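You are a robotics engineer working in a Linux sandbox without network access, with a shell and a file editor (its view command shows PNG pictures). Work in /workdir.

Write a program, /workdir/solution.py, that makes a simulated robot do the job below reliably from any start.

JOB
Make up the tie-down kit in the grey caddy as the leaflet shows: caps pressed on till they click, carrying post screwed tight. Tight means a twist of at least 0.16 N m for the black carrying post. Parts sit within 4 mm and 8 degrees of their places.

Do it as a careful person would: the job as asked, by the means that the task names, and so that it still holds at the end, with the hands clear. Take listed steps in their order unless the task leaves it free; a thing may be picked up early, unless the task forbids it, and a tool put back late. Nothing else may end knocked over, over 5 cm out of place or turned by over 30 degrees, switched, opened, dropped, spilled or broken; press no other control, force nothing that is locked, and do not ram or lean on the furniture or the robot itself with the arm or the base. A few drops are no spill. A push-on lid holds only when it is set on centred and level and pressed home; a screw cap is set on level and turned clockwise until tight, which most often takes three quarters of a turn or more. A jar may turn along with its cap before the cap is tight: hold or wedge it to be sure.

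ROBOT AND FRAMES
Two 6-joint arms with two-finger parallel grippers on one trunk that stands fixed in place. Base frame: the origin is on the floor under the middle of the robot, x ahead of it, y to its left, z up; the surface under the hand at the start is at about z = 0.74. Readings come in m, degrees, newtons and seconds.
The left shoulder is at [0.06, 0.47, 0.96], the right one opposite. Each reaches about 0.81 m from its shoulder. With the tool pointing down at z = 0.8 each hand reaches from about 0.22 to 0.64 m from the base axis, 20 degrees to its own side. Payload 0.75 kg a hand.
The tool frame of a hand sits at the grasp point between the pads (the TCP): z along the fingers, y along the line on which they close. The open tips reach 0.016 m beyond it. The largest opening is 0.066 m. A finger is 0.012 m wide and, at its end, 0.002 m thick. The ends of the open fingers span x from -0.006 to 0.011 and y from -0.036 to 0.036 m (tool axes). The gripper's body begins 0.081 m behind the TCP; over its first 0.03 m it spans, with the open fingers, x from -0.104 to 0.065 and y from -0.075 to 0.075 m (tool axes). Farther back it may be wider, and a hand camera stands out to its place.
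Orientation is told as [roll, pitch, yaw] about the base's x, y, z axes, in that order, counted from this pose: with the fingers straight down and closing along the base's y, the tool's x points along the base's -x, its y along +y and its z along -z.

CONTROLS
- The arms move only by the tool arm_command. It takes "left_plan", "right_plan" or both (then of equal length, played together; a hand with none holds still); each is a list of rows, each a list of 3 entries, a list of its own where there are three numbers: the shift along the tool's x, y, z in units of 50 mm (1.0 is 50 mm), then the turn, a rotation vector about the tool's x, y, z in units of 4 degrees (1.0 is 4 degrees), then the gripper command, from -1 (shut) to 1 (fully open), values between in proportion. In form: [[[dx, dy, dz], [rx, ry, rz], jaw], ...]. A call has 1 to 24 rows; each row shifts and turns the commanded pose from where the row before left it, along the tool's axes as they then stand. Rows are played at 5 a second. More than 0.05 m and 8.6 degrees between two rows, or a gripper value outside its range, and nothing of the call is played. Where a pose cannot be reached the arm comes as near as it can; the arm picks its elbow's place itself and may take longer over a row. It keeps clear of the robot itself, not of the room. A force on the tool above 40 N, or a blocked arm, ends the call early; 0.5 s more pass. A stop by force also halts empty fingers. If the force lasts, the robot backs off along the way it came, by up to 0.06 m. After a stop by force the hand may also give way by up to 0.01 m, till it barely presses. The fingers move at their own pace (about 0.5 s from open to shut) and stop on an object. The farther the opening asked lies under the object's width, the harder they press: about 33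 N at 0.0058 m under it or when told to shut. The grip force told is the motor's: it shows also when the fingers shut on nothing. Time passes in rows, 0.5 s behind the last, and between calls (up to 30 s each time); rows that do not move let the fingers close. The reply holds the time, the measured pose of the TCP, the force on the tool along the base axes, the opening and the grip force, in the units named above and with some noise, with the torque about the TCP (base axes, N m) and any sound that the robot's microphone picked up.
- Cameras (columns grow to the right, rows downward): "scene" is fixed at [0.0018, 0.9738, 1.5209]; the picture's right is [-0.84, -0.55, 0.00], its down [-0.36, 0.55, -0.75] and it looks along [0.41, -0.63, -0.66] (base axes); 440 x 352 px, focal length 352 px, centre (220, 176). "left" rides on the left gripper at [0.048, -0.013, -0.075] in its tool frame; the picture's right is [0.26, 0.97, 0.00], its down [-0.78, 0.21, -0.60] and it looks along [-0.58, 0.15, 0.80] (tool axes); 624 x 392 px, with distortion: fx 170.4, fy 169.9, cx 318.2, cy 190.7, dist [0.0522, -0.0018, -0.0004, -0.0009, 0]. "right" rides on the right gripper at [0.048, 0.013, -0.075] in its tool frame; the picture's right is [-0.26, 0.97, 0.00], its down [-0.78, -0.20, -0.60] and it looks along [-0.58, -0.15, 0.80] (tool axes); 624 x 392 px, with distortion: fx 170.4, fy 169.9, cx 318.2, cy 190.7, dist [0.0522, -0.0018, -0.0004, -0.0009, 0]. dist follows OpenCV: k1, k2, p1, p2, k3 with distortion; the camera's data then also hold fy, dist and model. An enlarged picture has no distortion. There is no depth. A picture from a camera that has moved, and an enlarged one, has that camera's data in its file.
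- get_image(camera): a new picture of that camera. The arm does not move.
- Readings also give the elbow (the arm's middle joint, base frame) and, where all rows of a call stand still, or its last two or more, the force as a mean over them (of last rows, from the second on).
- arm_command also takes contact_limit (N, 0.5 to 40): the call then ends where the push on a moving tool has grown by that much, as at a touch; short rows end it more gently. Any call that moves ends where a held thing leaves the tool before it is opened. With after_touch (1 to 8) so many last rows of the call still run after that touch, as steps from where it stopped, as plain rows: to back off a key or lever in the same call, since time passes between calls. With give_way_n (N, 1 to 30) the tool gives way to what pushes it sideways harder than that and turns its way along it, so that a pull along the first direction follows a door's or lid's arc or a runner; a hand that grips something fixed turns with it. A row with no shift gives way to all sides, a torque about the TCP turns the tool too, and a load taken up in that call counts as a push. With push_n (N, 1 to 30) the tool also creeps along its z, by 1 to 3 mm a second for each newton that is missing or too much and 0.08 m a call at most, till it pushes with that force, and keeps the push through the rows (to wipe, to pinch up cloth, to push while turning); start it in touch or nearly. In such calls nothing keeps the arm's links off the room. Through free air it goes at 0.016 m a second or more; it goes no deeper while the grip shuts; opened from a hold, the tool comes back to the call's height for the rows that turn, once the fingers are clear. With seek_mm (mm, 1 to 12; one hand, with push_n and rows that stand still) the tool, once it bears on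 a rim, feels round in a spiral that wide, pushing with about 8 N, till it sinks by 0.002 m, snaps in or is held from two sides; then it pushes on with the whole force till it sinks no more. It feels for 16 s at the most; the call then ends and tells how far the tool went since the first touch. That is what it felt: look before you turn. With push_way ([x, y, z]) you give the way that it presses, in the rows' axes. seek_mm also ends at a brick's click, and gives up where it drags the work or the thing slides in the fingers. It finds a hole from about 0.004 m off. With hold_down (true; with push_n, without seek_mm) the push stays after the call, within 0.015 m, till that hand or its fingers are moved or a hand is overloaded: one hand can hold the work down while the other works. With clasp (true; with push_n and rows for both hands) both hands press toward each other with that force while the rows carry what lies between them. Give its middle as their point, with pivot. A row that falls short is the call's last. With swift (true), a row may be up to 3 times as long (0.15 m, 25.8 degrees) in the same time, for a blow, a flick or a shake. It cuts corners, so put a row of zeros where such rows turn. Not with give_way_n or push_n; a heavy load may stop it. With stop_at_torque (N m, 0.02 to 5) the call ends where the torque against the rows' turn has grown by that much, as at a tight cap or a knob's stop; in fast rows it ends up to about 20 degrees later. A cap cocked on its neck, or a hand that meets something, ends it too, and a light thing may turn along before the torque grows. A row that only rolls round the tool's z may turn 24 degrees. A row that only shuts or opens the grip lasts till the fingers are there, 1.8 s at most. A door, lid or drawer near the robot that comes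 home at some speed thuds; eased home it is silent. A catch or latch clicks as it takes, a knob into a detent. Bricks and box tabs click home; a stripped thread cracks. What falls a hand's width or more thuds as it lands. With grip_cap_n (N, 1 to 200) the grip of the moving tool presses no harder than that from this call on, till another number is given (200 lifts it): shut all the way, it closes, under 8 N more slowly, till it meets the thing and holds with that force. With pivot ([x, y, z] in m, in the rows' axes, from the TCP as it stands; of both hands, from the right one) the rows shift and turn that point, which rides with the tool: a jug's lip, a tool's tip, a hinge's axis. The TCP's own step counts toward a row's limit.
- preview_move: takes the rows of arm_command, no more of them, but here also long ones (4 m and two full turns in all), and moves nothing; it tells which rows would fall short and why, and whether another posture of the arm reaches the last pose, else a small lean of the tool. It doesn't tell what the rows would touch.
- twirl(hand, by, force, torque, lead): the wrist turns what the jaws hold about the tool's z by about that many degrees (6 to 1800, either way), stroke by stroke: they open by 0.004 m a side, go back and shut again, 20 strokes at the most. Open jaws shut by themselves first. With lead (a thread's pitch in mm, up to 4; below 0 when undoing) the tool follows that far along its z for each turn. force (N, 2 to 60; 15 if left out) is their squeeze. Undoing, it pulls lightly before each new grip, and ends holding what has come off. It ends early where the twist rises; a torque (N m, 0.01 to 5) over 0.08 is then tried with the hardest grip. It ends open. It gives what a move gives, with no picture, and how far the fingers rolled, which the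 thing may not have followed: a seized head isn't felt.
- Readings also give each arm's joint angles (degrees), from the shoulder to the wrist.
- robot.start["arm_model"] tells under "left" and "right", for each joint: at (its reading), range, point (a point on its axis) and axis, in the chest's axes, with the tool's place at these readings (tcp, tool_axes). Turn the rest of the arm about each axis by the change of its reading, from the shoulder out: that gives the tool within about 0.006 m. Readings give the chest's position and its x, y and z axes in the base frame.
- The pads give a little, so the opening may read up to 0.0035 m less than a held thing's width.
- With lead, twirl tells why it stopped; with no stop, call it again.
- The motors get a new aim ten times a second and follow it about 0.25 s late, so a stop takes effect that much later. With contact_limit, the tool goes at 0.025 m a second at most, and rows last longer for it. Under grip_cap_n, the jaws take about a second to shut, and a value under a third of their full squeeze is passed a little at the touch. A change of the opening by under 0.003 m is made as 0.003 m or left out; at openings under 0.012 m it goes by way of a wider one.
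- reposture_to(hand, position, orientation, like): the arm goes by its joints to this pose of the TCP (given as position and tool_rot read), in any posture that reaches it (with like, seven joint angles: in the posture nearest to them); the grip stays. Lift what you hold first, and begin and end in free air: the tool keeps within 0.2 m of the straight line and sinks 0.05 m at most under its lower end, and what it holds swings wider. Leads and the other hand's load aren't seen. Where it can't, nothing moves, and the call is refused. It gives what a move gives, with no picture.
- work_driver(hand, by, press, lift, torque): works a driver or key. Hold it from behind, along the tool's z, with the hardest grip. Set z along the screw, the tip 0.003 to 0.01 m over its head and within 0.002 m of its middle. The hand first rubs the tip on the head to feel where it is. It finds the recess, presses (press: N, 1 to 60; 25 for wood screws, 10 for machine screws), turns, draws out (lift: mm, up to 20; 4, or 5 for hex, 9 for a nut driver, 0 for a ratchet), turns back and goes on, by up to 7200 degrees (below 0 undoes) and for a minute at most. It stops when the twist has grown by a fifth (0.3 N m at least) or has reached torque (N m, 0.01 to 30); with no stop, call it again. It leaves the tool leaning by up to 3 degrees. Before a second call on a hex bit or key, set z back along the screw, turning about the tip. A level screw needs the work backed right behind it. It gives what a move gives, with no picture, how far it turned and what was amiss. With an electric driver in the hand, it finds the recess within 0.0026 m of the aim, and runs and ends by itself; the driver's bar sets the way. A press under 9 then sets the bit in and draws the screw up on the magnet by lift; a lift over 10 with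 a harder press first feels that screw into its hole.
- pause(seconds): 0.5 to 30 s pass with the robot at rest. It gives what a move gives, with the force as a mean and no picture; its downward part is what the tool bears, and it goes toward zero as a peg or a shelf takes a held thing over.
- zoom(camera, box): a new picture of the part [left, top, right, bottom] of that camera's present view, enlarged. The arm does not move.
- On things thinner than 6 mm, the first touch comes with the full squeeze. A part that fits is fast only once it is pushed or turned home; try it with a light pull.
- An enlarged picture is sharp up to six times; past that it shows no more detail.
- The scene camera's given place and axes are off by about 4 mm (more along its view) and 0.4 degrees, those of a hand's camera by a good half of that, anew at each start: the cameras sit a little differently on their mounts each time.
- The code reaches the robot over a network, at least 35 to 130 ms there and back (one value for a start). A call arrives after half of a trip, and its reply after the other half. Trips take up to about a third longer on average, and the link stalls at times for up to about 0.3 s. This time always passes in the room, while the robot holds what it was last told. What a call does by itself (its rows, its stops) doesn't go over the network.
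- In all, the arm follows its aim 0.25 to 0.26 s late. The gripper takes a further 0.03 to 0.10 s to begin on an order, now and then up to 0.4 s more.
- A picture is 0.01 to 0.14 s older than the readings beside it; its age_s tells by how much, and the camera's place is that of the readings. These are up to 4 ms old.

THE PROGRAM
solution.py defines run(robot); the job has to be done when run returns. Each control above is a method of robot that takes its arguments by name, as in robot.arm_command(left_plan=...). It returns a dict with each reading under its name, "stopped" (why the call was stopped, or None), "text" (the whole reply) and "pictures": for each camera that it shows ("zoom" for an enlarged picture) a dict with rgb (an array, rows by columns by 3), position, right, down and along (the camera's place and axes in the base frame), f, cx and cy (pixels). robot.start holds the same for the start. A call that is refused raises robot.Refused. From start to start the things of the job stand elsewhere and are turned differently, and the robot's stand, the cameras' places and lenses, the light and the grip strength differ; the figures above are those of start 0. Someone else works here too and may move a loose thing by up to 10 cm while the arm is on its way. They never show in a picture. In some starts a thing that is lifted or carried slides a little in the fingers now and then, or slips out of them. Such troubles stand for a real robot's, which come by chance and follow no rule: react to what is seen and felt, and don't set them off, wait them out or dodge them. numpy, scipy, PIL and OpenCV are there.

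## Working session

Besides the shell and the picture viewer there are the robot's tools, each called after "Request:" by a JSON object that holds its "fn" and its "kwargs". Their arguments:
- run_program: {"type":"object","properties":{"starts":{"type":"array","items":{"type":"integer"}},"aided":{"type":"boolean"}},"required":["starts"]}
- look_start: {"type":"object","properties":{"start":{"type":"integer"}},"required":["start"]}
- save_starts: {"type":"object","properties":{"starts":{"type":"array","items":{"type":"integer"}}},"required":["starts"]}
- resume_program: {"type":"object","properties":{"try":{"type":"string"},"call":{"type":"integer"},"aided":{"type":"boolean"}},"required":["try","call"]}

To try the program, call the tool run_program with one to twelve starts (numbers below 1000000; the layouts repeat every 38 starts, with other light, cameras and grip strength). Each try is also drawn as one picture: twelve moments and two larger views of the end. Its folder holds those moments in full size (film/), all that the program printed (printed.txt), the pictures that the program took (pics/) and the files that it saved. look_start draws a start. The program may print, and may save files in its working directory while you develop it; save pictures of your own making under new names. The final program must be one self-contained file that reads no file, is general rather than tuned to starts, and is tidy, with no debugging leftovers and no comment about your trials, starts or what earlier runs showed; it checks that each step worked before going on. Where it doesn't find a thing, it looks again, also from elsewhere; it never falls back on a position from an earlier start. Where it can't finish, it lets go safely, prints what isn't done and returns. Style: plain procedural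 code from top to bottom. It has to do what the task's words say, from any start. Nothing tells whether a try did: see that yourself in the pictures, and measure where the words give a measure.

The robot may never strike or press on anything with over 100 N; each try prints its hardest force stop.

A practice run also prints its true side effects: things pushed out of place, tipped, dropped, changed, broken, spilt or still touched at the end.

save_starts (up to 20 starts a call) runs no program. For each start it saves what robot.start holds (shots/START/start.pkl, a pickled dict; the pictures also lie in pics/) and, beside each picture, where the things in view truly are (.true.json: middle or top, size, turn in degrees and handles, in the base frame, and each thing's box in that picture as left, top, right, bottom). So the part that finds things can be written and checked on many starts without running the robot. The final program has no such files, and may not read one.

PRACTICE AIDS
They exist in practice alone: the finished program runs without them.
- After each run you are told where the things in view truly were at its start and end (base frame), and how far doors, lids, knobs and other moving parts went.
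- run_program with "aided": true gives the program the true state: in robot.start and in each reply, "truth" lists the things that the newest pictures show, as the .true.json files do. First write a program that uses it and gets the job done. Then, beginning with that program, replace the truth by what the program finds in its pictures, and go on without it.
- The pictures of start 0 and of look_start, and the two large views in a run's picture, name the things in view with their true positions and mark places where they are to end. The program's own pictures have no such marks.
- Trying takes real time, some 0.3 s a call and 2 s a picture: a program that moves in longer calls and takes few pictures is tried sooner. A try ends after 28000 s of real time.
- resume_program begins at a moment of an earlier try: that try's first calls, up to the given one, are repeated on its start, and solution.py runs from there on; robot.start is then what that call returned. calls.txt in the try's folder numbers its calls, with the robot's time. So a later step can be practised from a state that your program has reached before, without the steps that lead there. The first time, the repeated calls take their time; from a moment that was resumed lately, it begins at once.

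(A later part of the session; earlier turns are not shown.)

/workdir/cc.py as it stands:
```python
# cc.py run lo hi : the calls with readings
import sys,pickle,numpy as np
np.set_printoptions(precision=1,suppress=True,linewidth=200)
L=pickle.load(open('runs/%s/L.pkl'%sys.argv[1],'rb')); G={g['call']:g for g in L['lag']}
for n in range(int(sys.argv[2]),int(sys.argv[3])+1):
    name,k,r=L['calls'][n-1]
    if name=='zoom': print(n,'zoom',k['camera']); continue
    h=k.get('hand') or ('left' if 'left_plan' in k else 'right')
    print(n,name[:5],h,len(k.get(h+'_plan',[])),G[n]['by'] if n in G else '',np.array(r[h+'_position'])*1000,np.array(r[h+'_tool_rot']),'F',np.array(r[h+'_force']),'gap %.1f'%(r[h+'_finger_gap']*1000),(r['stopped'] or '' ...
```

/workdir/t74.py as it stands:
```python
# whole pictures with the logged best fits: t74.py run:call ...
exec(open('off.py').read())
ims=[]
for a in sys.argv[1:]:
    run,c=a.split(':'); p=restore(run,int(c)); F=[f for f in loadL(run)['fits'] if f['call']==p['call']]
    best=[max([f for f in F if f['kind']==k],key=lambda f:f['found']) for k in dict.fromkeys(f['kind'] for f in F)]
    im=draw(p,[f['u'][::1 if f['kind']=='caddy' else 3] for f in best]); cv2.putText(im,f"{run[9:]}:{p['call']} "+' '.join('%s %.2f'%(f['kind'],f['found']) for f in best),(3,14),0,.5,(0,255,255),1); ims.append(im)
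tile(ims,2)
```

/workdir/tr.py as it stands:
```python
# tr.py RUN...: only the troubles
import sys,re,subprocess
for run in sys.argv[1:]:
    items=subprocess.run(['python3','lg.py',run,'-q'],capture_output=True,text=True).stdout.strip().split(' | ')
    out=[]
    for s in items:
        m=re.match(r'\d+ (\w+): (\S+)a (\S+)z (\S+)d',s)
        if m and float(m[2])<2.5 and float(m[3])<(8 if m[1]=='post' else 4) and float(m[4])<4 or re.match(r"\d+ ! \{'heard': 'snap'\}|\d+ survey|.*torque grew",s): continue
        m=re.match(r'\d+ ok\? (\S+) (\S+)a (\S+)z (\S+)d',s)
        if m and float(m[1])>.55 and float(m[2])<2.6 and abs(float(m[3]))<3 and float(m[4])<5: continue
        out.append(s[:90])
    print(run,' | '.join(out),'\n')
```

Request:
{"fn": "run_program", "kwargs": {"starts": [198,206,207,208,209,210,211,212,213,214], "aided": true}}

```text
start 198: the program ran to its end; ended at 1484 s after 851 calls; force stops 0; side effects: none; picture: runs/035_start198/film.png
truly, at the start (base frame, m): grey strap caddy middle [0.457, 0.174, 0.775], turned 177.0 degrees; black corner guard middle [0.522, 0.589, 0.762], turned 26.0 degrees; blue strap coil middle [0.312, 0.683, 0.752], turned 156.0 degrees; red strap hook middle [0.48, -0.005, 0.744], turned -87.0 degrees; cam buckle middle [0.324, -0.137, 0.747], turned 20.0 degrees; black corner guard middle [0.395, 0.725, 0.762], turned -40.0 degrees; blue strap coil middle [0.546, 0.498, 0.752], turned 156.0 degrees; red strap hook middle [0.478, -0.14, 0.744], turned -92.0 degrees; cam buckle middle [0.401, -0.16, 0.747], turned -37.0 degrees; black corner guard middle [0.67, 0.639, 0.762], turned -22.0 degrees; yellow strap coil middle [0.383, 0.482, 0.752], turned -126.0 degrees; red strap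 hook middle [0.583, 0.0, 0.744], turned -100.0 degrees; cam buckle middle [0.391, -0.04, 0.747], turned -113.0 degrees; black corner guard middle [0.49, 0.36, 0.762], turned 106.0 degrees; yellow strap coil middle [0.728, 0.541, 0.752], turned 145.0 degrees; red strap hook middle [0.569, -0.122, 0.744], turned -39.0 degrees
truly, at the end (base frame, m): grey strap caddy middle [0.459, 0.173, 0.775], turned 177.0 degrees; black corner guard middle [0.596, 0.241, 0.77], turned 177.0 degrees; blue strap coil middle [0.364, 0.177, 0.76], turned 75.0 degrees; red strap hook middle [0.402, 0.114, 0.752], turned 177.0 degrees; cam buckle middle [0.488, 0.234, 0.755], turned 177.0 degrees; black corner guard middle [0.321, 0.105, 0.77], turned -3.0 degrees; blue strap coil middle [0.553, 0.168, 0.76], turned 122.0 degrees; red strap hook middle [0.509, 0.108, 0.752], turned 177.0 degrees; cam buckle middle [0.435, 0.235, 0.755], turned 177.0 degrees; black corner guard middle [0.328, 0.253, 0.77], turned -93.0 degrees; yellow strap coil middle [0.554, 0.167, 0.785], turned 170.0 degrees; red strap hook middle [0.402, 0.113, 0.76], turned 177.0 degrees; cam buckle middle [0.539, 0.232, 0.755], turned 177.0 degrees; black corner guard middle [0.589, 0.092, 0.77], turned 87.0 degrees; yellow strap coil middle [0.364, 0.177, 0.785], turned 66.0 degrees; red strap hook middle [0.51, 0.107, 0.76], turned 177.0 degrees
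seated 19 real s 2480 #851 1484s The kit is made up.

start 206: the program ran to its end; ended at 1455 s after 818 calls; force stops 0; side effects: none; picture: runs/035_start206/film.png
truly, at the start (base frame, m): grey strap caddy middle [0.41, 0.25, 0.775], turned -90.0 degrees; black corner guard middle [0.298, 0.653, 0.762], turned -96.0 degrees; blue strap coil middle [0.236, 0.276, 0.752], turned 161.0 degrees; red strap hook middle [0.434, -0.031, 0.744], turned 82.0 degrees; cam buckle middle [0.356, 0.019, 0.747], turned 99.0 degrees; black corner guard middle [0.381, 0.56, 0.762], turned -61.0 degrees; blue strap coil middle [0.571, 0.551, 0.752], turned -54.0 degrees; red strap hook middle [0.424, -0.216, 0.744], turned -95.0 degrees; cam buckle middle [0.203, 0.027, 0.747], turned 120.0 degrees; black corner guard middle [0.45, 0.697, 0.762], turned 94.0 degrees; yellow strap coil middle [0.406, 0.481, 0.752], turned 104.0 degrees; red strap hook middle [0.54, 0.012, 0.744], turned -90.0 degrees; cam buckle middle [0.227, -0.107, 0.747], turned -119.0 degrees; black corner guard middle [0.491, 0.495, 0.762], turned 83.0 degrees; yellow strap coil middle [0.668, 0.548, 0.752], turned -151.0 degrees; red strap hook middle [0.537, -0.188, 0.744], turned -46.0 degrees
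truly, at the end (base frame, m): grey strap caddy middle [0.412, 0.247, 0.775], turned -94.0 degrees; black corner guard middle [0.477, 0.108, 0.77], turned 86.0 degrees; blue strap coil middle [0.406, 0.153, 0.76], turned 159.0 degrees; red strap hook middle [0.478, 0.297, 0.752], turned -94.0 degrees; cam buckle middle [0.356, 0.329, 0.755], turned -93.0 degrees; black corner guard middle [0.33, 0.117, 0.77], turned -4.0 degrees; blue strap coil middle [0.419, 0.341, 0.76], turned -90.0 degrees; red strap hook middle [0.471, 0.188, 0.752], turned -94.0 degrees; cam buckle middle [0.344, 0.173, 0.755], turned -94.0 degrees; black corner guard middle [0.494, 0.375, 0.77], turned 176.0 degrees; yellow strap coil middle [0.418, 0.341, 0.785], turned 71.0 degrees; red strap hook middle [0.477, 0.297, 0.76], turned -93.0 degrees; cam buckle middle [0.35, 0.224, 0.755], turned -94.0 degrees; black corner guard middle [0.348, 0.385, 0.77], turned -94.0 degrees; yellow strap coil middle [0.405, 0.153, 0.785], turned 161.0 degrees; red strap hook middle [0.47, 0.189, 0.76], turned -94.0 degrees
seated 19 real s 2356 #818 1455s The kit is made up.

start 207: the program ran to its end; ended at 1461 s after 874 calls; force stops 0; side effects: none; picture: runs/035_start207/film.png
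truly, at the start (base frame, m): grey strap caddy middle [0.51, 0.15, 0.775], turned -90.0 degrees; black corner guard middle [0.502, 0.548, 0.762], turned -1.0 degrees; blue strap coil middle [0.348, 0.417, 0.752], turned -139.0 degrees; red strap hook middle [0.503, -0.11, 0.744], turned 175.0 degrees; cam buckle middle [0.659, 0.215, 0.747], turned 87.0 degrees; black corner guard middle [0.319, 0.225, 0.762], turned 124.0 degrees; blue strap coil middle [0.631, 0.378, 0.752], turned -4.0 degrees; red strap hook middle [0.514, -0.259, 0.744], turned 93.0 degrees; cam buckle middle [0.308, -0.393, 0.747], turned 170.0 degrees; black corner guard middle [0.492, 0.64, 0.762], turned 33.0 degrees; yellow strap coil middle [0.528, 0.385, 0.752], turned -21.0 degrees; red strap hook middle [0.651, -0.099, 0.744], turned -81.0 degrees; cam buckle middle [0.342, -0.041, 0.747], turned -59.0 degrees; black corner guard middle [0.43, 0.389, 0.762], turned -121.0 degrees; yellow strap coil middle [0.645, 0.467, 0.752], turned 73.0 degrees; red strap hook middle [0.631, -0.307, 0.744], turned 134.0 degrees
truly, at the end (base frame, m): grey strap caddy middle [0.479, 0.176, 0.775], turned -89.0 degrees; black corner guard middle [0.551, 0.311, 0.77], turned -179.0 degrees; blue strap coil middle [0.479, 0.271, 0.76], turned -151.0 degrees; red strap hook middle [0.541, 0.124, 0.752], turned -89.0 degrees; cam buckle middle [0.418, 0.201, 0.755], turned -89.0 degrees; black corner guard middle [0.408, 0.041, 0.77], turned 1.0 degrees; blue strap coil middle [0.48, 0.081, 0.76], turned -35.0 degrees; red strap hook middle [0.541, 0.231, 0.752], turned -89.0 degrees; cam buckle middle [0.418, 0.148, 0.755], turned -89.0 degrees; black corner guard middle [0.403, 0.309, 0.77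], turned -89.0 degrees; yellow strap coil middle [0.477, 0.271, 0.785], turned -33.0 degrees; red strap hook middle [0.541, 0.124, 0.76], turned -89.0 degrees; cam buckle middle [0.417, 0.252, 0.755], turned -89.0 degrees; black corner guard middle [0.555, 0.043, 0.77], turned 91.0 degrees; yellow strap coil middle [0.481, 0.081, 0.785], turned 28.0 degrees; red strap hook middle [0.54, 0.232, 0.76], turned -89.0 degrees
seated 19 real s 2338 #874 1461s The kit is made up.

start 208: the program ran to its end; ended at 1520 s after 922 calls; force stops 0; side effects: none; picture: runs/035_start208/film.png
truly, at the start (base frame, m): grey strap caddy middle [0.488, 0.252, 0.775], turned -75.0 degrees; black corner guard middle [0.242, 0.398, 0.762], turned 165.0 degrees; blue strap coil middle [0.457, 0.6, 0.752], turned 116.0 degrees; red strap hook middle [0.455, -0.029, 0.744], turned -91.0 degrees; cam buckle middle [0.461, -0.113, 0.747], turned 82.0 degrees; black corner guard middle [0.313, 0.621, 0.762], turned 13.0 degrees; blue strap coil middle [0.449, 0.483, 0.752], turned -5.0 degrees; red strap hook middle [0.569, -0.153, 0.744], turned 102.0 degrees; cam buckle middle [0.315, 0.212, 0.747], turned 3.0 degrees; black corner guard middle [0.559, 0.74, 0.762], turned 12.0 degrees; yellow strap coil middle [0.363, 0.757, 0.752], turned 17.0 degrees; red strap hook middle [0.534, -0.004, 0.744], turned -81.0 degrees; cam buckle middle [0.324, -0.157, 0.747], turned -113.0 degrees; black corner guard middle [0.444, 0.677, 0.762], turned -12.0 degrees; yellow strap coil middle [0.614, 0.611, 0.752], turned 102.0 degrees; red strap hook middle [0.376, -0.284, 0.744], turned -103.0 degrees
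truly, at the end (base frame, m): grey strap caddy middle [0.492, 0.249, 0.775], turned -75.0 degrees; black corner guard middle [0.457, 0.1, 0.77], turned 15.0 degrees; blue strap coil middle [0.517, 0.157, 0.76], turned 57.0 degrees; red strap hook middle [0.565, 0.214, 0.752], turned -75.0 degrees; cam buckle middle [0.452, 0.158, 0.755], turned -74.0 degrees; black corner guard middle [0.385, 0.36, 0.77], turned -75.0 degrees; blue strap coil middle [0.467, 0.341, 0.76], turned -17.0 degrees; red strap hook middle [0.538, 0.318, 0.76], turned -74.0 degrees; cam buckle middle [0.411, 0.308, 0.755], turned -75.0 degrees; black corner guard middle [0.527, 0.398, 0.77], turned -165.0 degrees; yellow strap coil middle [0.466, 0.34, 0.785], turned -42.0 degrees; red strap hook middle [0.565, 0.214, 0.76], turned -75.0 degrees; cam buckle middle [0.424, 0.258, 0.755], turned -75.0 degrees; black corner guard middle [0.598, 0.14, 0.77], turned 105.0 degrees; yellow strap coil middle [0.516, 0.158, 0.785], turned 56.0 degrees; red strap hook middle [0.536, 0.318, 0.752], turned -75.0 degrees
seated 19 real s 2484 #922 1520s The kit is made up.

start 209: the program ran to its end; ended at 1473 s after 925 calls; force stops 0; side effects: none; picture: runs/035_start209/film.png
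truly, at the start (base frame, m): grey strap caddy middle [0.486, 0.186, 0.775], turned -91.0 degrees; black corner guard middle [0.514, 0.649, 0.762], turned -171.0 degrees; blue strap coil middle [0.265, 0.56, 0.752], turned 91.0 degrees; red strap hook middle [0.437, -0.084, 0.744], turned -87.0 degrees; cam buckle middle [0.296, 0.027, 0.747], turned -101.0 degrees; black corner guard middle [0.266, 0.414, 0.762], turned -13.0 degrees; blue strap coil middle [0.725, 0.444, 0.752], turned -9.0 degrees; red strap hook middle [0.47, -0.255, 0.744], turned -115.0 degrees; cam buckle middle [0.303, -0.092, 0.747], turned 70.0 degrees; black corner guard middle [0.406, 0.622, 0.762], turned -120.0 degrees; yellow strap coil middle [0.298, 0.668, 0.752], turned 169.0 degrees; red strap hook middle [0.546, -0.076, 0.744], turned 12.0 degrees; cam buckle middle [0.576, -0.178, 0.747], turned 103.0 degrees; black corner guard middle [0.273, 0.333, 0.762], turned -58.0 degrees; yellow strap coil middle [0.533, 0.445, 0.752], turned 135.0 degrees; red strap hook middle [0.579, -0.267, 0.744], turned -170.0 degrees
truly, at the end (base frame, m): grey strap caddy middle [0.505, 0.179, 0.775], turned -93.0 degrees; black corner guard middle [0.574, 0.042, 0.77], turned 87.0 degrees; blue strap coil middle [0.509, 0.274, 0.76], turned 43.0 degrees; red strap hook middle [0.569, 0.231, 0.752], turned -92.0 degrees; cam buckle middle [0.448, 0.259, 0.755], turned -92.0 degrees; black corner guard middle [0.426, 0.048, 0.77], turned -3.0 degrees; blue strap coil middle [0.501, 0.083, 0.76], turned -26.0 degrees; red strap hook middle [0.565, 0.123, 0.752], turned -91.0 degrees; cam buckle middle [0.444, 0.209, 0.755], turned -94.0 degrees; black corner guard middle [0.585, 0.31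, 0.77], turned 177.0 degrees; yellow strap coil middle [0.51, 0.274, 0.785], turned 109.0 degrees; red strap hook middle [0.565, 0.123, 0.76], turned -92.0 degrees; cam buckle middle [0.44, 0.104, 0.755], turned -93.0 degrees; black corner guard middle [0.437, 0.316, 0.77], turned -93.0 degrees; yellow strap coil middle [0.501, 0.084, 0.785], turned 102.0 degrees; red strap hook middle [0.57, 0.232, 0.76], turned -92.0 degrees
seated 19 real s 2524 #925 1473s The kit is made up.

start 210: the program ran to its end; ended at 1385 s after 860 calls; force stops 0; side effects: none; picture: runs/035_start210/film.png
truly, at the start (base frame, m): grey strap caddy middle [0.44, 0.269, 0.775], turned -83.0 degrees; black corner guard middle [0.278, 0.586, 0.762], turned -66.0 degrees; blue strap coil middle [0.581, 0.514, 0.752], turned -85.0 degrees; red strap hook middle [0.434, 0.027, 0.744], turned 179.0 degrees; cam buckle middle [0.279, 0.061, 0.747], turned -153.0 degrees; black corner guard middle [0.479, 0.753, 0.762], turned 83.0 degrees; blue strap coil middle [0.444, 0.53, 0.752], turned -72.0 degrees; red strap hook middle [0.409, -0.158, 0.744], turned -18.0 degrees; cam buckle middle [0.272, 0.233, 0.747], turned -103.0 degrees; black corner guard middle [0.283, 0.684, 0.762], turned -25.0 degrees; yellow strap coil middle [0.361, 0.627, 0.752], turned 71.0 degrees; red strap hook middle [0.534, -0.172, 0.744], turned 51.0 degrees; cam buckle middle [0.449, -0.051, 0.747], turned 177.0 degrees; black corner guard middle [0.53, 0.62, 0.762], turned 80.0 degrees; yellow strap coil middle [0.249, 0.408, 0.752], turned 26.0 degrees; red strap hook middle [0.253, -0.247, 0.744], turned -67.0 degrees
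truly, at the end (base frame, m): grey strap caddy middle [0.446, 0.267, 0.775], turned -84.0 degrees; black corner guard middle [0.385, 0.126, 0.77], turned 6.0 degrees; blue strap coil middle [0.456, 0.173, 0.76], turned -120.0 degrees; red strap hook middle [0.502, 0.327, 0.752], turned -83.0 degrees; cam buckle middle [0.381, 0.285, 0.755], turned -84.0 degrees; black corner guard middle [0.534, 0.14, 0.77], turned 96.0 degrees; blue strap coil middle [0.436, 0.362, 0.76], turned -89.0 degrees; red strap hook middle [0.514, 0.22, 0.752], turned -84.0 degrees; cam buckle middle [0.377, 0.337, 0.755], turned -84.0 degrees; black corner guard middle [0.505, 0.408, 0.77], turned -174.0 degrees; yellow strap coil middle [0.436, 0.361, 0.785], turned 26.0 degrees; red strap hook middle [0.502, 0.327, 0.76], turned -84.0 degrees; cam buckle middle [0.387, 0.235, 0.755], turned -84.0 degrees; black corner guard middle [0.358, 0.393, 0.77], turned -84.0 degrees; yellow strap coil middle [0.455, 0.173, 0.785], turned 3.0 degrees; red strap hook middle [0.513, 0.22, 0.76], turned -84.0 degrees
seated 19 real s 2270 #860 1385s The kit is made up.

start 211: the program ran to its end; ended at 1649 s after 968 calls; force stops 0; side effects: none; picture: runs/035_start211/film.png
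truly, at the start (base frame, m): grey strap caddy middle [0.546, 0.093, 0.775], turned -80.0 degrees; black corner guard middle [0.342, 0.333, 0.762], turned 95.0 degrees; blue strap coil middle [0.492, 0.345, 0.752], turned -164.0 degrees; red strap hook middle [0.508, -0.432, 0.744], turned 160.0 degrees; cam buckle middle [0.452, -0.212, 0.747], turned 74.0 degrees; black corner guard middle [0.48, 0.646, 0.762], turned -20.0 degrees; blue strap coil middle [0.569, 0.349, 0.752], turned -85.0 degrees; red strap hook middle [0.536, -0.297, 0.744], turned -98.0 degrees; cam buckle middle [0.623, -0.227, 0.747], turned 179.0 degrees; black corner guard middle [0.553, 0.51, 0.762], turned 109.0 degrees; yellow strap coil middle [0.677, 0.396, 0.752], turned -133.0 degrees; red strap hook middle [0.587, -0.144, 0.744], turned -21.0 degrees; cam buckle middle [0.346, -0.262, 0.747], turned -111.0 degrees; black corner guard middle [0.377, 0.512, 0.762], turned 178.0 degrees; yellow strap coil middle [0.478, 0.431, 0.752], turned -86.0 degrees; red strap hook middle [0.641, -0.327, 0.744], turned -61.0 degrees
truly, at the end (base frame, m): grey strap caddy middle [0.438, 0.097, 0.775], turned -80.0 degrees; black corner guard middle [0.39, -0.048, 0.77], turned 11.0 degrees; blue strap coil middle [0.421, 0.191, 0.76], turned 178.0 degrees; red strap hook middle [0.509, 0.055, 0.752], turned -79.0 degrees; cam buckle middle [0.381, 0.06, 0.755], turned -79.0 degrees; black corner guard middle [0.536, -0.022, 0.77], turned 100.0 degrees; blue strap coil middle [0.456, 0.004, 0.76], turned -117.0 degrees; red strap hook middle [0.489, 0.163, 0.752], turned -79.0 degrees; cam buckle middle [0.392, 0.009, 0.755], turned -79.0 degrees; black corner guard middle [0.341, 0.215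, 0.77], turned -79.0 degrees; yellow strap coil middle [0.455, 0.003, 0.785], turned -169.0 degrees; red strap hook middle [0.489, 0.163, 0.76], turned -80.0 degrees; cam buckle middle [0.373, 0.111, 0.755], turned -79.0 degrees; black corner guard middle [0.486, 0.243, 0.77], turned -170.0 degrees; yellow strap coil middle [0.421, 0.19, 0.785], turned -119.0 degrees; red strap hook middle [0.508, 0.057, 0.76], turned -79.0 degrees
seated 19 real s 2557 #968 1649s The kit is made up.

start 212: the program ran to its end; ended at 1387 s after 821 calls; force stops 0; side effects: none; picture: runs/035_start212/film.png
truly, at the start (base frame, m): grey strap caddy middle [0.46, 0.3, 0.775], turned -90.0 degrees; black corner guard middle [0.324, 0.669, 0.762], turned -154.0 degrees; blue strap coil middle [0.347, 0.747, 0.752], turned -85.0 degrees; red strap hook middle [0.602, -0.057, 0.744], turned 81.0 degrees; cam buckle middle [0.259, 0.174, 0.747], turned 20.0 degrees; black corner guard middle [0.306, 0.845, 0.762], turned 93.0 degrees; blue strap coil middle [0.509, 0.568, 0.752], turned -46.0 degrees; red strap hook middle [0.418, -0.073, 0.744], turned 102.0 degrees; cam buckle middle [0.422, 0.062, 0.747], turned -107.0 degrees; black corner guard middle [0.254, 0.589, 0.762], turned 152.0 degrees; yellow strap coil middle [0.675, 0.607, 0.752], turned -117.0 degrees; red strap hook middle [0.588, 0.068, 0.744], turned 111.0 degrees; cam buckle middle [0.508, 0.053, 0.747], turned -152.0 degrees; black corner guard middle [0.286, 0.504, 0.762], turned 24.0 degrees; yellow strap coil middle [0.474, 0.684, 0.752], turned -166.0 degrees; red strap hook middle [0.355, -0.178, 0.744], turned 171.0 degrees
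truly, at the end (base frame, m): grey strap caddy middle [0.465, 0.297, 0.775], turned -91.0 degrees; black corner guard middle [0.542, 0.43, 0.77], turned 179.0 degrees; blue strap coil middle [0.463, 0.202, 0.76], turned -166.0 degrees; red strap hook middle [0.526, 0.242, 0.76], turned -91.0 degrees; cam buckle middle [0.403, 0.272, 0.755], turned -92.0 degrees; black corner guard middle [0.536, 0.162, 0.77], turned 88.0 degrees; blue strap coil middle [0.467, 0.393, 0.76], turned -78.0 degrees; red strap hook middle [0.526, 0.242, 0.752], turned -91.0 degrees; cam buckle middle [0.404, 0.376, 0.755], turned -91.0 degrees; black corner guard middle [0.394, 0.433, 0.77], turned -92.0 degrees; yellow strap coil middle [0.463, 0.201, 0.785], turned -149.0 degrees; red strap hook middle [0.529, 0.35, 0.76], turned -92.0 degrees; cam buckle middle [0.404, 0.325, 0.755], turned -91.0 degrees; black corner guard middle [0.388, 0.164, 0.77], turned -1.0 degrees; yellow strap coil middle [0.467, 0.392, 0.785], turned 151.0 degrees; red strap hook middle [0.529, 0.351, 0.752], turned -91.0 degrees
seated 19 real s 2286 #821 1386s The kit is made up.

start 213: the program ran to its end; ended at 1389 s after 841 calls; force stops 0; side effects: none; picture: runs/035_start213/film.png
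truly, at the start (base frame, m): grey strap caddy middle [0.46, 0.25, 0.775], turned -90.0 degrees; black corner guard middle [0.421, 0.495, 0.762], turned -121.0 degrees; blue strap coil middle [0.71, 0.516, 0.752], turned -9.0 degrees; red strap hook middle [0.419, -0.191, 0.744], turned 30.0 degrees; cam buckle middle [0.388, -0.083, 0.747], turned 76.0 degrees; black corner guard middle [0.248, 0.304, 0.762], turned -102.0 degrees; blue strap coil middle [0.539, 0.499, 0.752], turned -160.0 degrees; red strap hook middle [0.461, -0.077, 0.744], turned -97.0 degrees; cam buckle middle [0.391, 0.002, 0.747], turned -108.0 degrees; black corner guard middle [0.254, 0.491, 0.762], turned 22.0 degrees; yellow strap coil middle [0.568, 0.702, 0.752], turned -172.0 degrees; red strap hook middle [0.559, -0.011, 0.744], turned 92.0 degrees; cam buckle middle [0.246, 0.214, 0.747], turned -83.0 degrees; black corner guard middle [0.315, 0.662, 0.762], turned -48.0 degrees; yellow strap coil middle [0.42, 0.701, 0.752], turned 53.0 degrees; red strap hook middle [0.558, -0.142, 0.744], turned -82.0 degrees
truly, at the end (base frame, m): grey strap caddy middle [0.463, 0.246, 0.775], turned -90.0 degrees; black corner guard middle [0.536, 0.112, 0.77], turned 90.0 degrees; blue strap coil middle [0.463, 0.152, 0.76], turned -85.0 degrees; red strap hook middle [0.526, 0.3, 0.752], turned -89.0 degrees; cam buckle middle [0.402, 0.221, 0.755], turned -90.0 degrees; black corner guard middle [0.39, 0.381, 0.77], turned -90.0 degrees; blue strap coil middle [0.463, 0.341, 0.76], turned -176.0 degrees; red strap hook middle [0.525, 0.192, 0.752], turned -92.0 degrees; cam buckle middle [0.401, 0.326, 0.755], turned -90.0 degrees; black corner guard middle [0.388, 0.112, 0.77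], turned 0.0 degrees; yellow strap coil middle [0.463, 0.151, 0.785], turned 128.0 degrees; red strap hook middle [0.524, 0.193, 0.76], turned -90.0 degrees; cam buckle middle [0.401, 0.273, 0.755], turned -91.0 degrees; black corner guard middle [0.537, 0.38, 0.77], turned 180.0 degrees; yellow strap coil middle [0.463, 0.341, 0.785], turned 7.0 degrees; red strap hook middle [0.525, 0.3, 0.76], turned -92.0 degrees
seated 19 real s 2299 #841 1389s The kit is made up.

start 214: the program ran to its end; ended at 3437 s after 2034 calls; force stops 0; side effects: none; picture: runs/035_start214/film.png
truly, at the start (base frame, m): grey strap caddy middle [0.485, 0.142, 0.775], turned 86.0 degrees; black corner guard middle [0.393, 0.687, 0.762], turned 115.0 degrees; blue strap coil middle [0.323, 0.49, 0.752], turned -100.0 degrees; red strap hook middle [0.449, -0.093, 0.744], turned -100.0 degrees; cam buckle middle [0.321, -0.029, 0.747], turned -21.0 degrees; black corner guard middle [0.411, 0.433, 0.762], turned 98.0 degrees; blue strap coil middle [0.615, 0.552, 0.752], turned -120.0 degrees; red strap hook middle [0.29, -0.371, 0.744], turned 164.0 degrees; cam buckle middle [0.329, -0.146, 0.747], turned 147.0 degrees; black corner guard middle [0.604, 0.399, 0.762], turned 173.0 degrees; yellow strap coil middle [0.28, 0.342, 0.752], turned 13.0 degrees; red strap hook middle [0.549, -0.111, 0.744], turned 146.0 degrees; cam buckle middle [0.524, -0.2, 0.747], turned 159.0 degrees; black corner guard middle [0.315, 0.145, 0.762], turned 168.0 degrees; yellow strap coil middle [0.505, 0.366, 0.752], turned -70.0 degrees; red strap hook middle [0.581, -0.285, 0.744], turned -14.0 degrees
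truly, at the end (base frame, m): grey strap caddy middle [0.478, 0.16, 0.775], turned 86.0 degrees; black corner guard middle [0.293, 0.256, 0.744], turned 121.0 degrees; blue strap coil middle [0.485, 0.255, 0.76], turned -134.0 degrees; red strap hook middle [0.42, 0.218, 0.752], turned 87.0 degrees; cam buckle middle [0.536, 0.077, 0.755], turned 86.0 degrees; black corner guard middle [0.394, 0.032, 0.77], turned -4.0 degrees; blue strap coil middle [0.472, 0.066, 0.76], turned -171.0 degrees; red strap hook middle [0.412, 0.11, 0.76], turned 86.0 degrees; cam buckle middle [0.538, 0.13, 0.755], turned 86.0 degrees; black corner guard middle [0.413, 0.3, 0.77], turned -94.0 degrees; yellow strap coil middle [0.484, 0.256, 0.785], turned 12.0 degrees; red strap hook middle [0.42, 0.217, 0.76], turned 85.0 degrees; cam buckle middle [0.546, 0.234, 0.755], turned 86.0 degrees; black corner guard middle [0.542, 0.022, 0.77], turned 86.0 degrees; yellow strap coil middle [0.471, 0.066, 0.785], turned -104.0 degrees; red strap hook middle [0.413, 0.11, 0.752], turned 86.0 degrees
seated 17 real s 4083 #2034 3437s Not done: guard, post
```

```bash
cd /workdir; python3 tr.py 035_start214 | cut -c1-2500; grep "plan guard" runs/035_start214/out.txt | cut -c1-130 | sed -n 8,40p
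```

```text
035_start214 574 ok? 0.87 0.5a 3.5z 0.5d | 608 grip missed the cap | 623 stray? cap 0.82 [333 623 747] lean 1 out [] | 678 guard: 4.5a 9.5z 1.5d | 682 guard doesn't sit on its seat | 703 stray? guard 0.57 [418 295 778 ] lean 30 in [([414 294 777], -94, 26)] | 703 stray? guard 0.54 [417 297 778 ] lean 30 in [([414 294 777], -94, 26)] | 713 grip missed the guard | 734 stray? guard 0.50 [422 289 772] lean 30 in [([417 29 773], -94, 31)] | 734 stray? guard 0.52 [422 289 778] lean 30 in [([417 29 773], -94, 31)] | 802 guard: 8.0a 17z 1.9d | 906 stray? guard 0.61 [425 258 764] lean 60 in [([421 255 758], -161, 73)] | 906 stray? guard 0.54 [425 256 764] lean 60 in [([421 255 758], -161, 73)] | 917 grip missed the guard | 932 stray? guard 0.58 [425 265 758] lean 90 in [([422 258 758], -165, 78)] | 1019 stray? guard 0.45 [421 263 763] lean 90 in [([422 258 758], -165, 78)] | 1019 stray? guard 0.52 [426 258 781] lean 30 in [([422 258 758], -165, 78)] | 1031 grip missed the guard | 1046 stray? guard 0.59 [430 257 772] lean 30 in [([423 261 759], -165, 84)] | 1055 grip missed the guard | 1070 stray? guard 0.48 [429 269 757] lean 90 in [([423 261 759], -165, 84)] | 1157 no guard is in sight | 1172 stray? guard 0.51 [427 270 750] lean 90 in [([423 261 759], -165, 84)] | 1259 stray? guard 0.46 [426 268 757] lean 90 in [([423 261 759], -165, 84)] | 1278 guard isn't upright yet | 1293 stray? guard 0.84 [298 256 742] lean 90 out [([293 255 744], 89, 90)] | 1312 guard isn't upright yet | 1327 stray? guard 0.83 [301 250 742] lean 90 out [([296 247 744], 120, 90)] | 1347 guard isn't upright yet | 1362 stray? guard 0.84 [300 282 742] lean 90 out [([296 279 744], 120, 90)] | 1382 guard isn't upright yet | 1397 stray? guard 0.82 [300 282 742] lean 90 out [([295 28 744], 120, 90)] |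 1417 guard isn't upright yet | 1432 stray? guard 0.79 [299 282 761 ] lean 90 out [([295 279 744], 120, 90)] | 1443 grip missed the guard | 1458 stray? guard 0.81 [303 284 761 ] lean 90 out [([299 281 744], 120, 90)] | 1470 grip missed the guard | 1485 stray? guard 0.83 [309 284 742] lean 90 out [([304 282 744], 120, 90)] | 1489 guard isn't where it was | 1591 no guard is in sight | 1694 no guard is in sight | 1797 no guard is in sight | 1900 stray? guard 0.55 [311 285 742] lean 90 out [([304 282 744], 120, 90)] | 1910 grip missed the guard | 1925 stray? guard 0.66 [297 259 742] lean 90 out [([293 256 744], 121, 90)] | 1929 guard isn't where it was | 2031 no guard is in sight | 2034 Not done: guard, pos

#783 1277s   plan guard [320.5 146.5 762.5]  cost 3.1 left w4 tilt 35 stop None
#906 1429s   plan guard [425.  258.1 764.3] STRAY cost 9.8 left w14 tilt 28 stop [300.5 257.7]
#910 1466s   plan guard [422.  257.6 764.3] STRAY cost 9.8 left w14 tilt 28 stop [300.5 257.7]
#1019 1618s   plan guard [426.4 258.9 781.8] STRAY cost 3.9 left w9 tilt 20 stop [304.1 251. ]
#1024 1656s   plan guard [420.3 254.2 781.8] STRAY cost 3.9 left w9 tilt 20 stop [304.1 251. ]
#1046 1686s   plan guard [430.1 257.8 772.3] STRAY cost 4.3 left w10 tilt 1 stop [305.  249.4]
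#1050 1715s   plan guard [422.1 261.6 772.3] STRAY cost 4.8 left w10 tilt 10 stop [304.8 249.7]
#1259 2032s   plan guard [426.7 268.8 757.7] STRAY cost 28.8 left w50 tilt 20 stop [321.7 253.2]
#1264 2072s   plan guard [426.2 264.1 757.7] STRAY cost 28.8 left w50 tilt 20 stop [321.7 253.2]
#1293 2113s   plan guard [298.5 256.7 742.8] STRAY cost 25.1 left w48 tilt 1 stop [319.5 259.2]
#1297 2127s   plan guard [298.5 256.7 742.8] STRAY cost 25.1 left w48 tilt 1 stop [319.5 259.2]
#1327 2167s   plan guard [301.7 250.1 742.8] STRAY cost 25.1 left w48 tilt 1 stop [319.5 291.2]
#1331 2198s   plan guard [300.6 249.  742.8] STRAY cost 25.1 left w48 tilt 1 stop [319.5 291.2]
#1362 2236s   plan guard [300.7 282.7 742.8] STRAY cost 25.0 left w48 tilt 1 stop [319.5 291.2]
#1366 2262s   plan guard [300.8 280.4 742.8] STRAY cost 25.0 left w48 tilt 1 stop [319.5 291.2]
#1397 2300s   plan guard [300.2 282.8 742.8] STRAY cost 25.0 left w48 tilt 1 stop [319.5 291.2]
#1401 2325s   plan guard [300.2 282.8 742.8] STRAY cost 25.0 left w48 tilt 1 stop [319.5 291.2]
#1432 2364s   plan guard [299.2 282.6 761. ] STRAY cost 4.4 left w7 tilt 35 stop [300.  280.4]
#1436 2383s   plan guard [303.3 278.1 761. ] STRAY cost 4.4 left w7 tilt 35 stop [296.  200.4]
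#1458 2411s   plan guard [303.8 284.  761. ] STRAY cost 4.4 left w7 tilt 35 stop [300.  280.4]
#1462 2426s   plan guard [307.9 279.6 761. ] STRAY cost 4.4 left w7 tilt 35 stop [296.  200.4]
#1485 2458s   plan guard [753.4 530.8 762.5]  cost 6.2 left w4 tilt 35 stop [288.   0.]
#1900 3153s   plan guard [311.4 285.2 742.8] STRAY cost 28.7 left w50 tilt 10 stop [334.1 217.6]
#1904 3190s   plan guard [308.4 283.7 742.8] STRAY cost 25.7 left w48 tilt 1 stop [339.3 215.5]
#1925 3219s   plan guard [757.  535.7 762.5]  cost 7.4 left w4 tilt 42 stop [564. 408.]
```

```bash
cd /workdir; python3 tr.py $(ls runs | grep ^035 | grep -v 214) | cut -c1-900; python3 vf.py 035 | cut -c1-200
```

```text
035_start198 559 ok? 0.90 0.4a 3.2z 0.5d | 605 ok? 0.82 0.5a 3.0z 0.5d | 851 The kit is made up. 

035_start206 151 buckle: 2.8a 1.8z 0.4d | 249 buckle: 3.7a -2.5z 0.7d | 253 ok? 0.85 5.7a -1.5z 0.6d | 333 ! {'stopped in row 6 (left hand)': 'the held thing left the tool | 334 left arm was stopped in row 6 (left hand): the held thing left the tool | 349 stray? hook 0.76 [340 9.9 743] lean 1 out [([338 007 744], -65, 0)] | 563 ok? 0.75 0.1a 3.6z 0.4d | 631 guard: 2.5a -0.4z 0.4d | 635 ok? 0.97 1.5a -3.0z 1.0d | 818 The kit is made up. 

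035_start207 689 ok? 0.94 0.4a -3.8z 0.5d | 874 The kit is made up. 

035_start208 293 buckle: 3.1a 12z 0.5d | 408 grip missed the hook | 423 stray? hook 0.82 [247 -84 743] lean 1 out [([252, -0.089 744], -180, 0)] | 446 hook: 1.6a 4.7z 2.0d | 470 hook: 1.4a 6.2z 7.7d | 482 hook: 4.3a 6.9z 7.3d | 485 hook can't be brought to its seat as it is held | 600 yellow: 2.9a 1.1z 0.2d | 651 ok? 0.89 0.4a 3.2z 0.2d | 809 ok? 0.87 1.2a -3.1z 1.0d | 922 The kit is made up. 

035_start209 656 ok? 0.84 0.3a -3.9z 0.5d | 700 ok? 0.95 0.5a -3.2z 1.6d | 792 ! {'stopped in row 15 (left hand)': 'the held thing left the tool | 821 post didn't get tight | 855 ok? 0.77 0.7a 3.6z 0.2d | 859 ok? 0.69 0.4a 6.0z 0.2d | 925 The kit is made up. 

035_start210 134 buckle isn't where it was | 200 ok? 0.81 4.0a -0.9z 0.4d | 200 ok? 0.95 3.4a 8.9z 6.3d | 200 buckle doesn't sit on its seat | 221 ok? 0.82 2.0a -3.1z 3.5d | 223 ok? 0.78 3.0a -1.8z 1.9d | 584 ok? 0.85 0.4a 3.3z 0.6d | 618 cap: 3.9a 11z 0.9d | 637 ok? 0.81 0.3a 3.4z 0.4d | 697 ok? 0.98 0.6a -5.3z 0.8d | 860 The kit is made up. 

035_start211 306 ok? 0.82 4.8a -0.6z 1.6d | 306 ok? 0.95 5.5a 6.5z 2.1d | 306 buckle doesn't sit on its seat | 327 ok? 0.86 1.8a -3.9z 1.2d | 327 ok? 0.97 1.3a 3.7z 3.3d | 327 stray? buckle 0.79 [384 7.5 765] lean 30 in [([393 008 755], -79, 0)] | 339 grip missed the buckle | 360 ok? 0.67 4.1a -0.7z 1.4d | 360 ok? 1.00 2.1a 6.6z 2.9d | 360 stray? buckle 0.72 [376 5.1 760] lean 15 in [([391 007 755], -79, 0)] | 360 stray? buckle 0.74 [382 7. 760] lean 15 in [([391 007 755], -79, 0)] | 360 stray? buckle 0.52 [196 -214 763] lean 1 out [] | 441 hook: 0.7a 4.7z 0.4d | 710 ok? 0.83 0.9a 3.1z 0.2d | 748 ok? 0.90 0.4a 3.1z 0.5d | 968 The kit is made up. 

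035_start212 156 buckle: 1.1a -0.3z 7.0d | 184 buckle: 4.2a -0.1z 3.5d | 422 hook: 0.7a 4.5z 1.6d | 821 The kit is made up. 

035_start213 205 buckle: 3.5a -1.6z 1.3d | 440 hook: 1.8a 7.7z 1.2d | 623 ok? 0.81 0.1a 3.6z 0.7d | 841 The kit is made up. 

035_start198 15 worst 1.6 mm 0 deg | 035_start206 15 worst 2.0 mm 1 deg | 035_start207 15 worst 1.6 mm 0 deg | 035_start208 15 worst 1.9 mm 1 deg | 035_start209 15 worst 1.7 mm 2 deg | 035_start210 15
guard 36 median [ 0.3  0.5 -0.5 -0.2] mean [ 0.4  0.5 -0.5 -0.1] 5% [-0.4 -0.4 -0.5 -0.6] 95% [ 1.6  1.2 -0.5  0.4]
blue 18 median [-0.   0.3 -0.4  0. ] mean [-0.1  0.2 -0.4  0. ] 5% [-1.  -0.5 -0.4  0. ] 95% [ 0.9  0.9 -0.4  0. ]
hook 36 median [-0.1  0.2  0.   0.1] mean [-0.3  0.1  0.   0.1] 5% [-1.4 -0.9  0.  -1. ] 95% [0.7 0.9 0.  1.2]
buckle 27 median [0.  0.3 0.  0.1] mean [ 0.1  0.2  0.  -0. ] 5% [-1.2 -0.9  0.  -0.8] 95% [1.2 1.5 0.  0.6]
yellow 18 median [ 0.  -0.1 -0.4  0. ] mean [ 0.1 -0.1 -0.4  0. ] 5% [-0.8 -0.9 -0.4  0. ] 95% [ 0.8  1.  -0.4  0. ]
```

```bash
cd /workdir; rm -f v/a.png; (ulimit -v 3000000; timeout 300 python3 t74.py 035_start214:678 035_start214:682 035_start210:200 035_start211:306 035_start211:327 035_start206:253); (ulimit -v 3000000; timeout 300 python3 t81.py guard 035 | cut -c1-200); python3 cc.py 035_start214 668 683 | cut -c1-150
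```

```text
ok 37 mean [0.1 1.1 1.3 0.  0.9] sd [0.8 0.7 0.9 0.4 0.6]
blocked 2 mean [-0.6  3.4 14.5  0.5  9. ] sd [1.8 3.6 3.  0.5 7. ]
35214 678 14 l G [-3.2 19.3 44.5] t10 y-0 | 4.5 10 2 | [-1.5  0.8 30.5  0.   1. ] [-2.4 -0.3 11.5  1.  16. ]
35214 802 16 l G [ 18.7 -13.1  41.4] t35 y90 | 8.0 18 2 | [ 0.5  0.9 29.5  0.   0. ] [ 1.1  7.  17.5  0.   2. ]
668 arm_c left 1 look_at_load [394.9 295.7 822.9] [ -1.5 -10.3 -94.2] F [-4.6  1.5  0.1] gap 3.8  [-0.  0. -0.  0.  0. -0.]
669 zoom left
670 arm_c left 3 align [394.6 299.3 812.1] [ -1.2 -10.7 -94.4] F [-0.1 -0.8  2.3] gap 3.8  [ 0.1  0.2 -0.1  0.1  0.1  0.3]
671 arm_c left 6  [394.9 293.8 804.2] [ -0.8 -11.3 -94.3] F [ 0.4 -2.9  0.9] gap 3.8 stopped in row 5 (left hand): the force  
672 repos left 0 lower [394.8 294.  804.3] [ -0.8 -11.3 -94.3] F [-0.1 -1.   5.4] gap 3.8  [-0.4 -1.4 -0.4 -0.1  1.4 -0.6]
673 arm_c left 5  [395.2 292.  801.2] [ -0.4 -11.6 -94.4] F [-0.9 -0.8  6.5] gap 3.8 stopped in row 5 (left hand): the force  
674 repos left 0 lower [395.1 291.9 801.3] [ -0.4 -11.6 -94.4] F [0.  1.8 7.3] gap 3.8  [-0.6 -1.  -0.2 -0.7  0.4 -0.1]
675 arm_c left 4  [395.2 291.9 801.1] [ -0.3 -11.6 -94.6] F [-0.7 -0.3  6.1] gap 3.8 stopped in row 4 (left hand): the force  
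676 repos left 0 lower [395.1 291.8 801.2] [ -0.3 -11.6 -94.6] F [-0.5  0.2  8.1] gap 3.8  [-0.6 -1.  -0.2 -0.7  0.3  0.1]
677 arm_c left 1 look_at_load [395.1 291.8 801.1] [ -0.3 -11.6 -94.6] F [-0.2 -0.5  8.1] gap 3.8  [ 0.  0.  0. -0. -0.  0.]
678 zoom left
679 arm_c left 3 let_go [395.1 292.2 801. ] [ -0.3 -11.4 -94.7] F [-0.1 -0.3  0.4] gap 14.1  [-0.2 -0.   0.   0.4 -0.  -0.4]
680 arm_c left 7 let_go [395.  293.5 841.1] [ -0.2 -11.2 -94.7] F [ 0.1 -0.7 -3.2] gap 14.1  [ 0.1 -0.1  0.1  0.2 -0.1 -0.1]
681 arm_c left 2 on_seat [395.1 293.1 842.3] [ -0.3 -11.2 -94.7] F [ 0.7 -0.5 -3.7] gap 49.9  [-0.  -0.1 -0.2  0.   0.3 -0.1]
682 zoom left
683 repos left 0  [394.9 293.1 842.1] [ -0.3 -11.2 -94.8] F [ 0.2 -0.6  2.1] gap 49.9  
```

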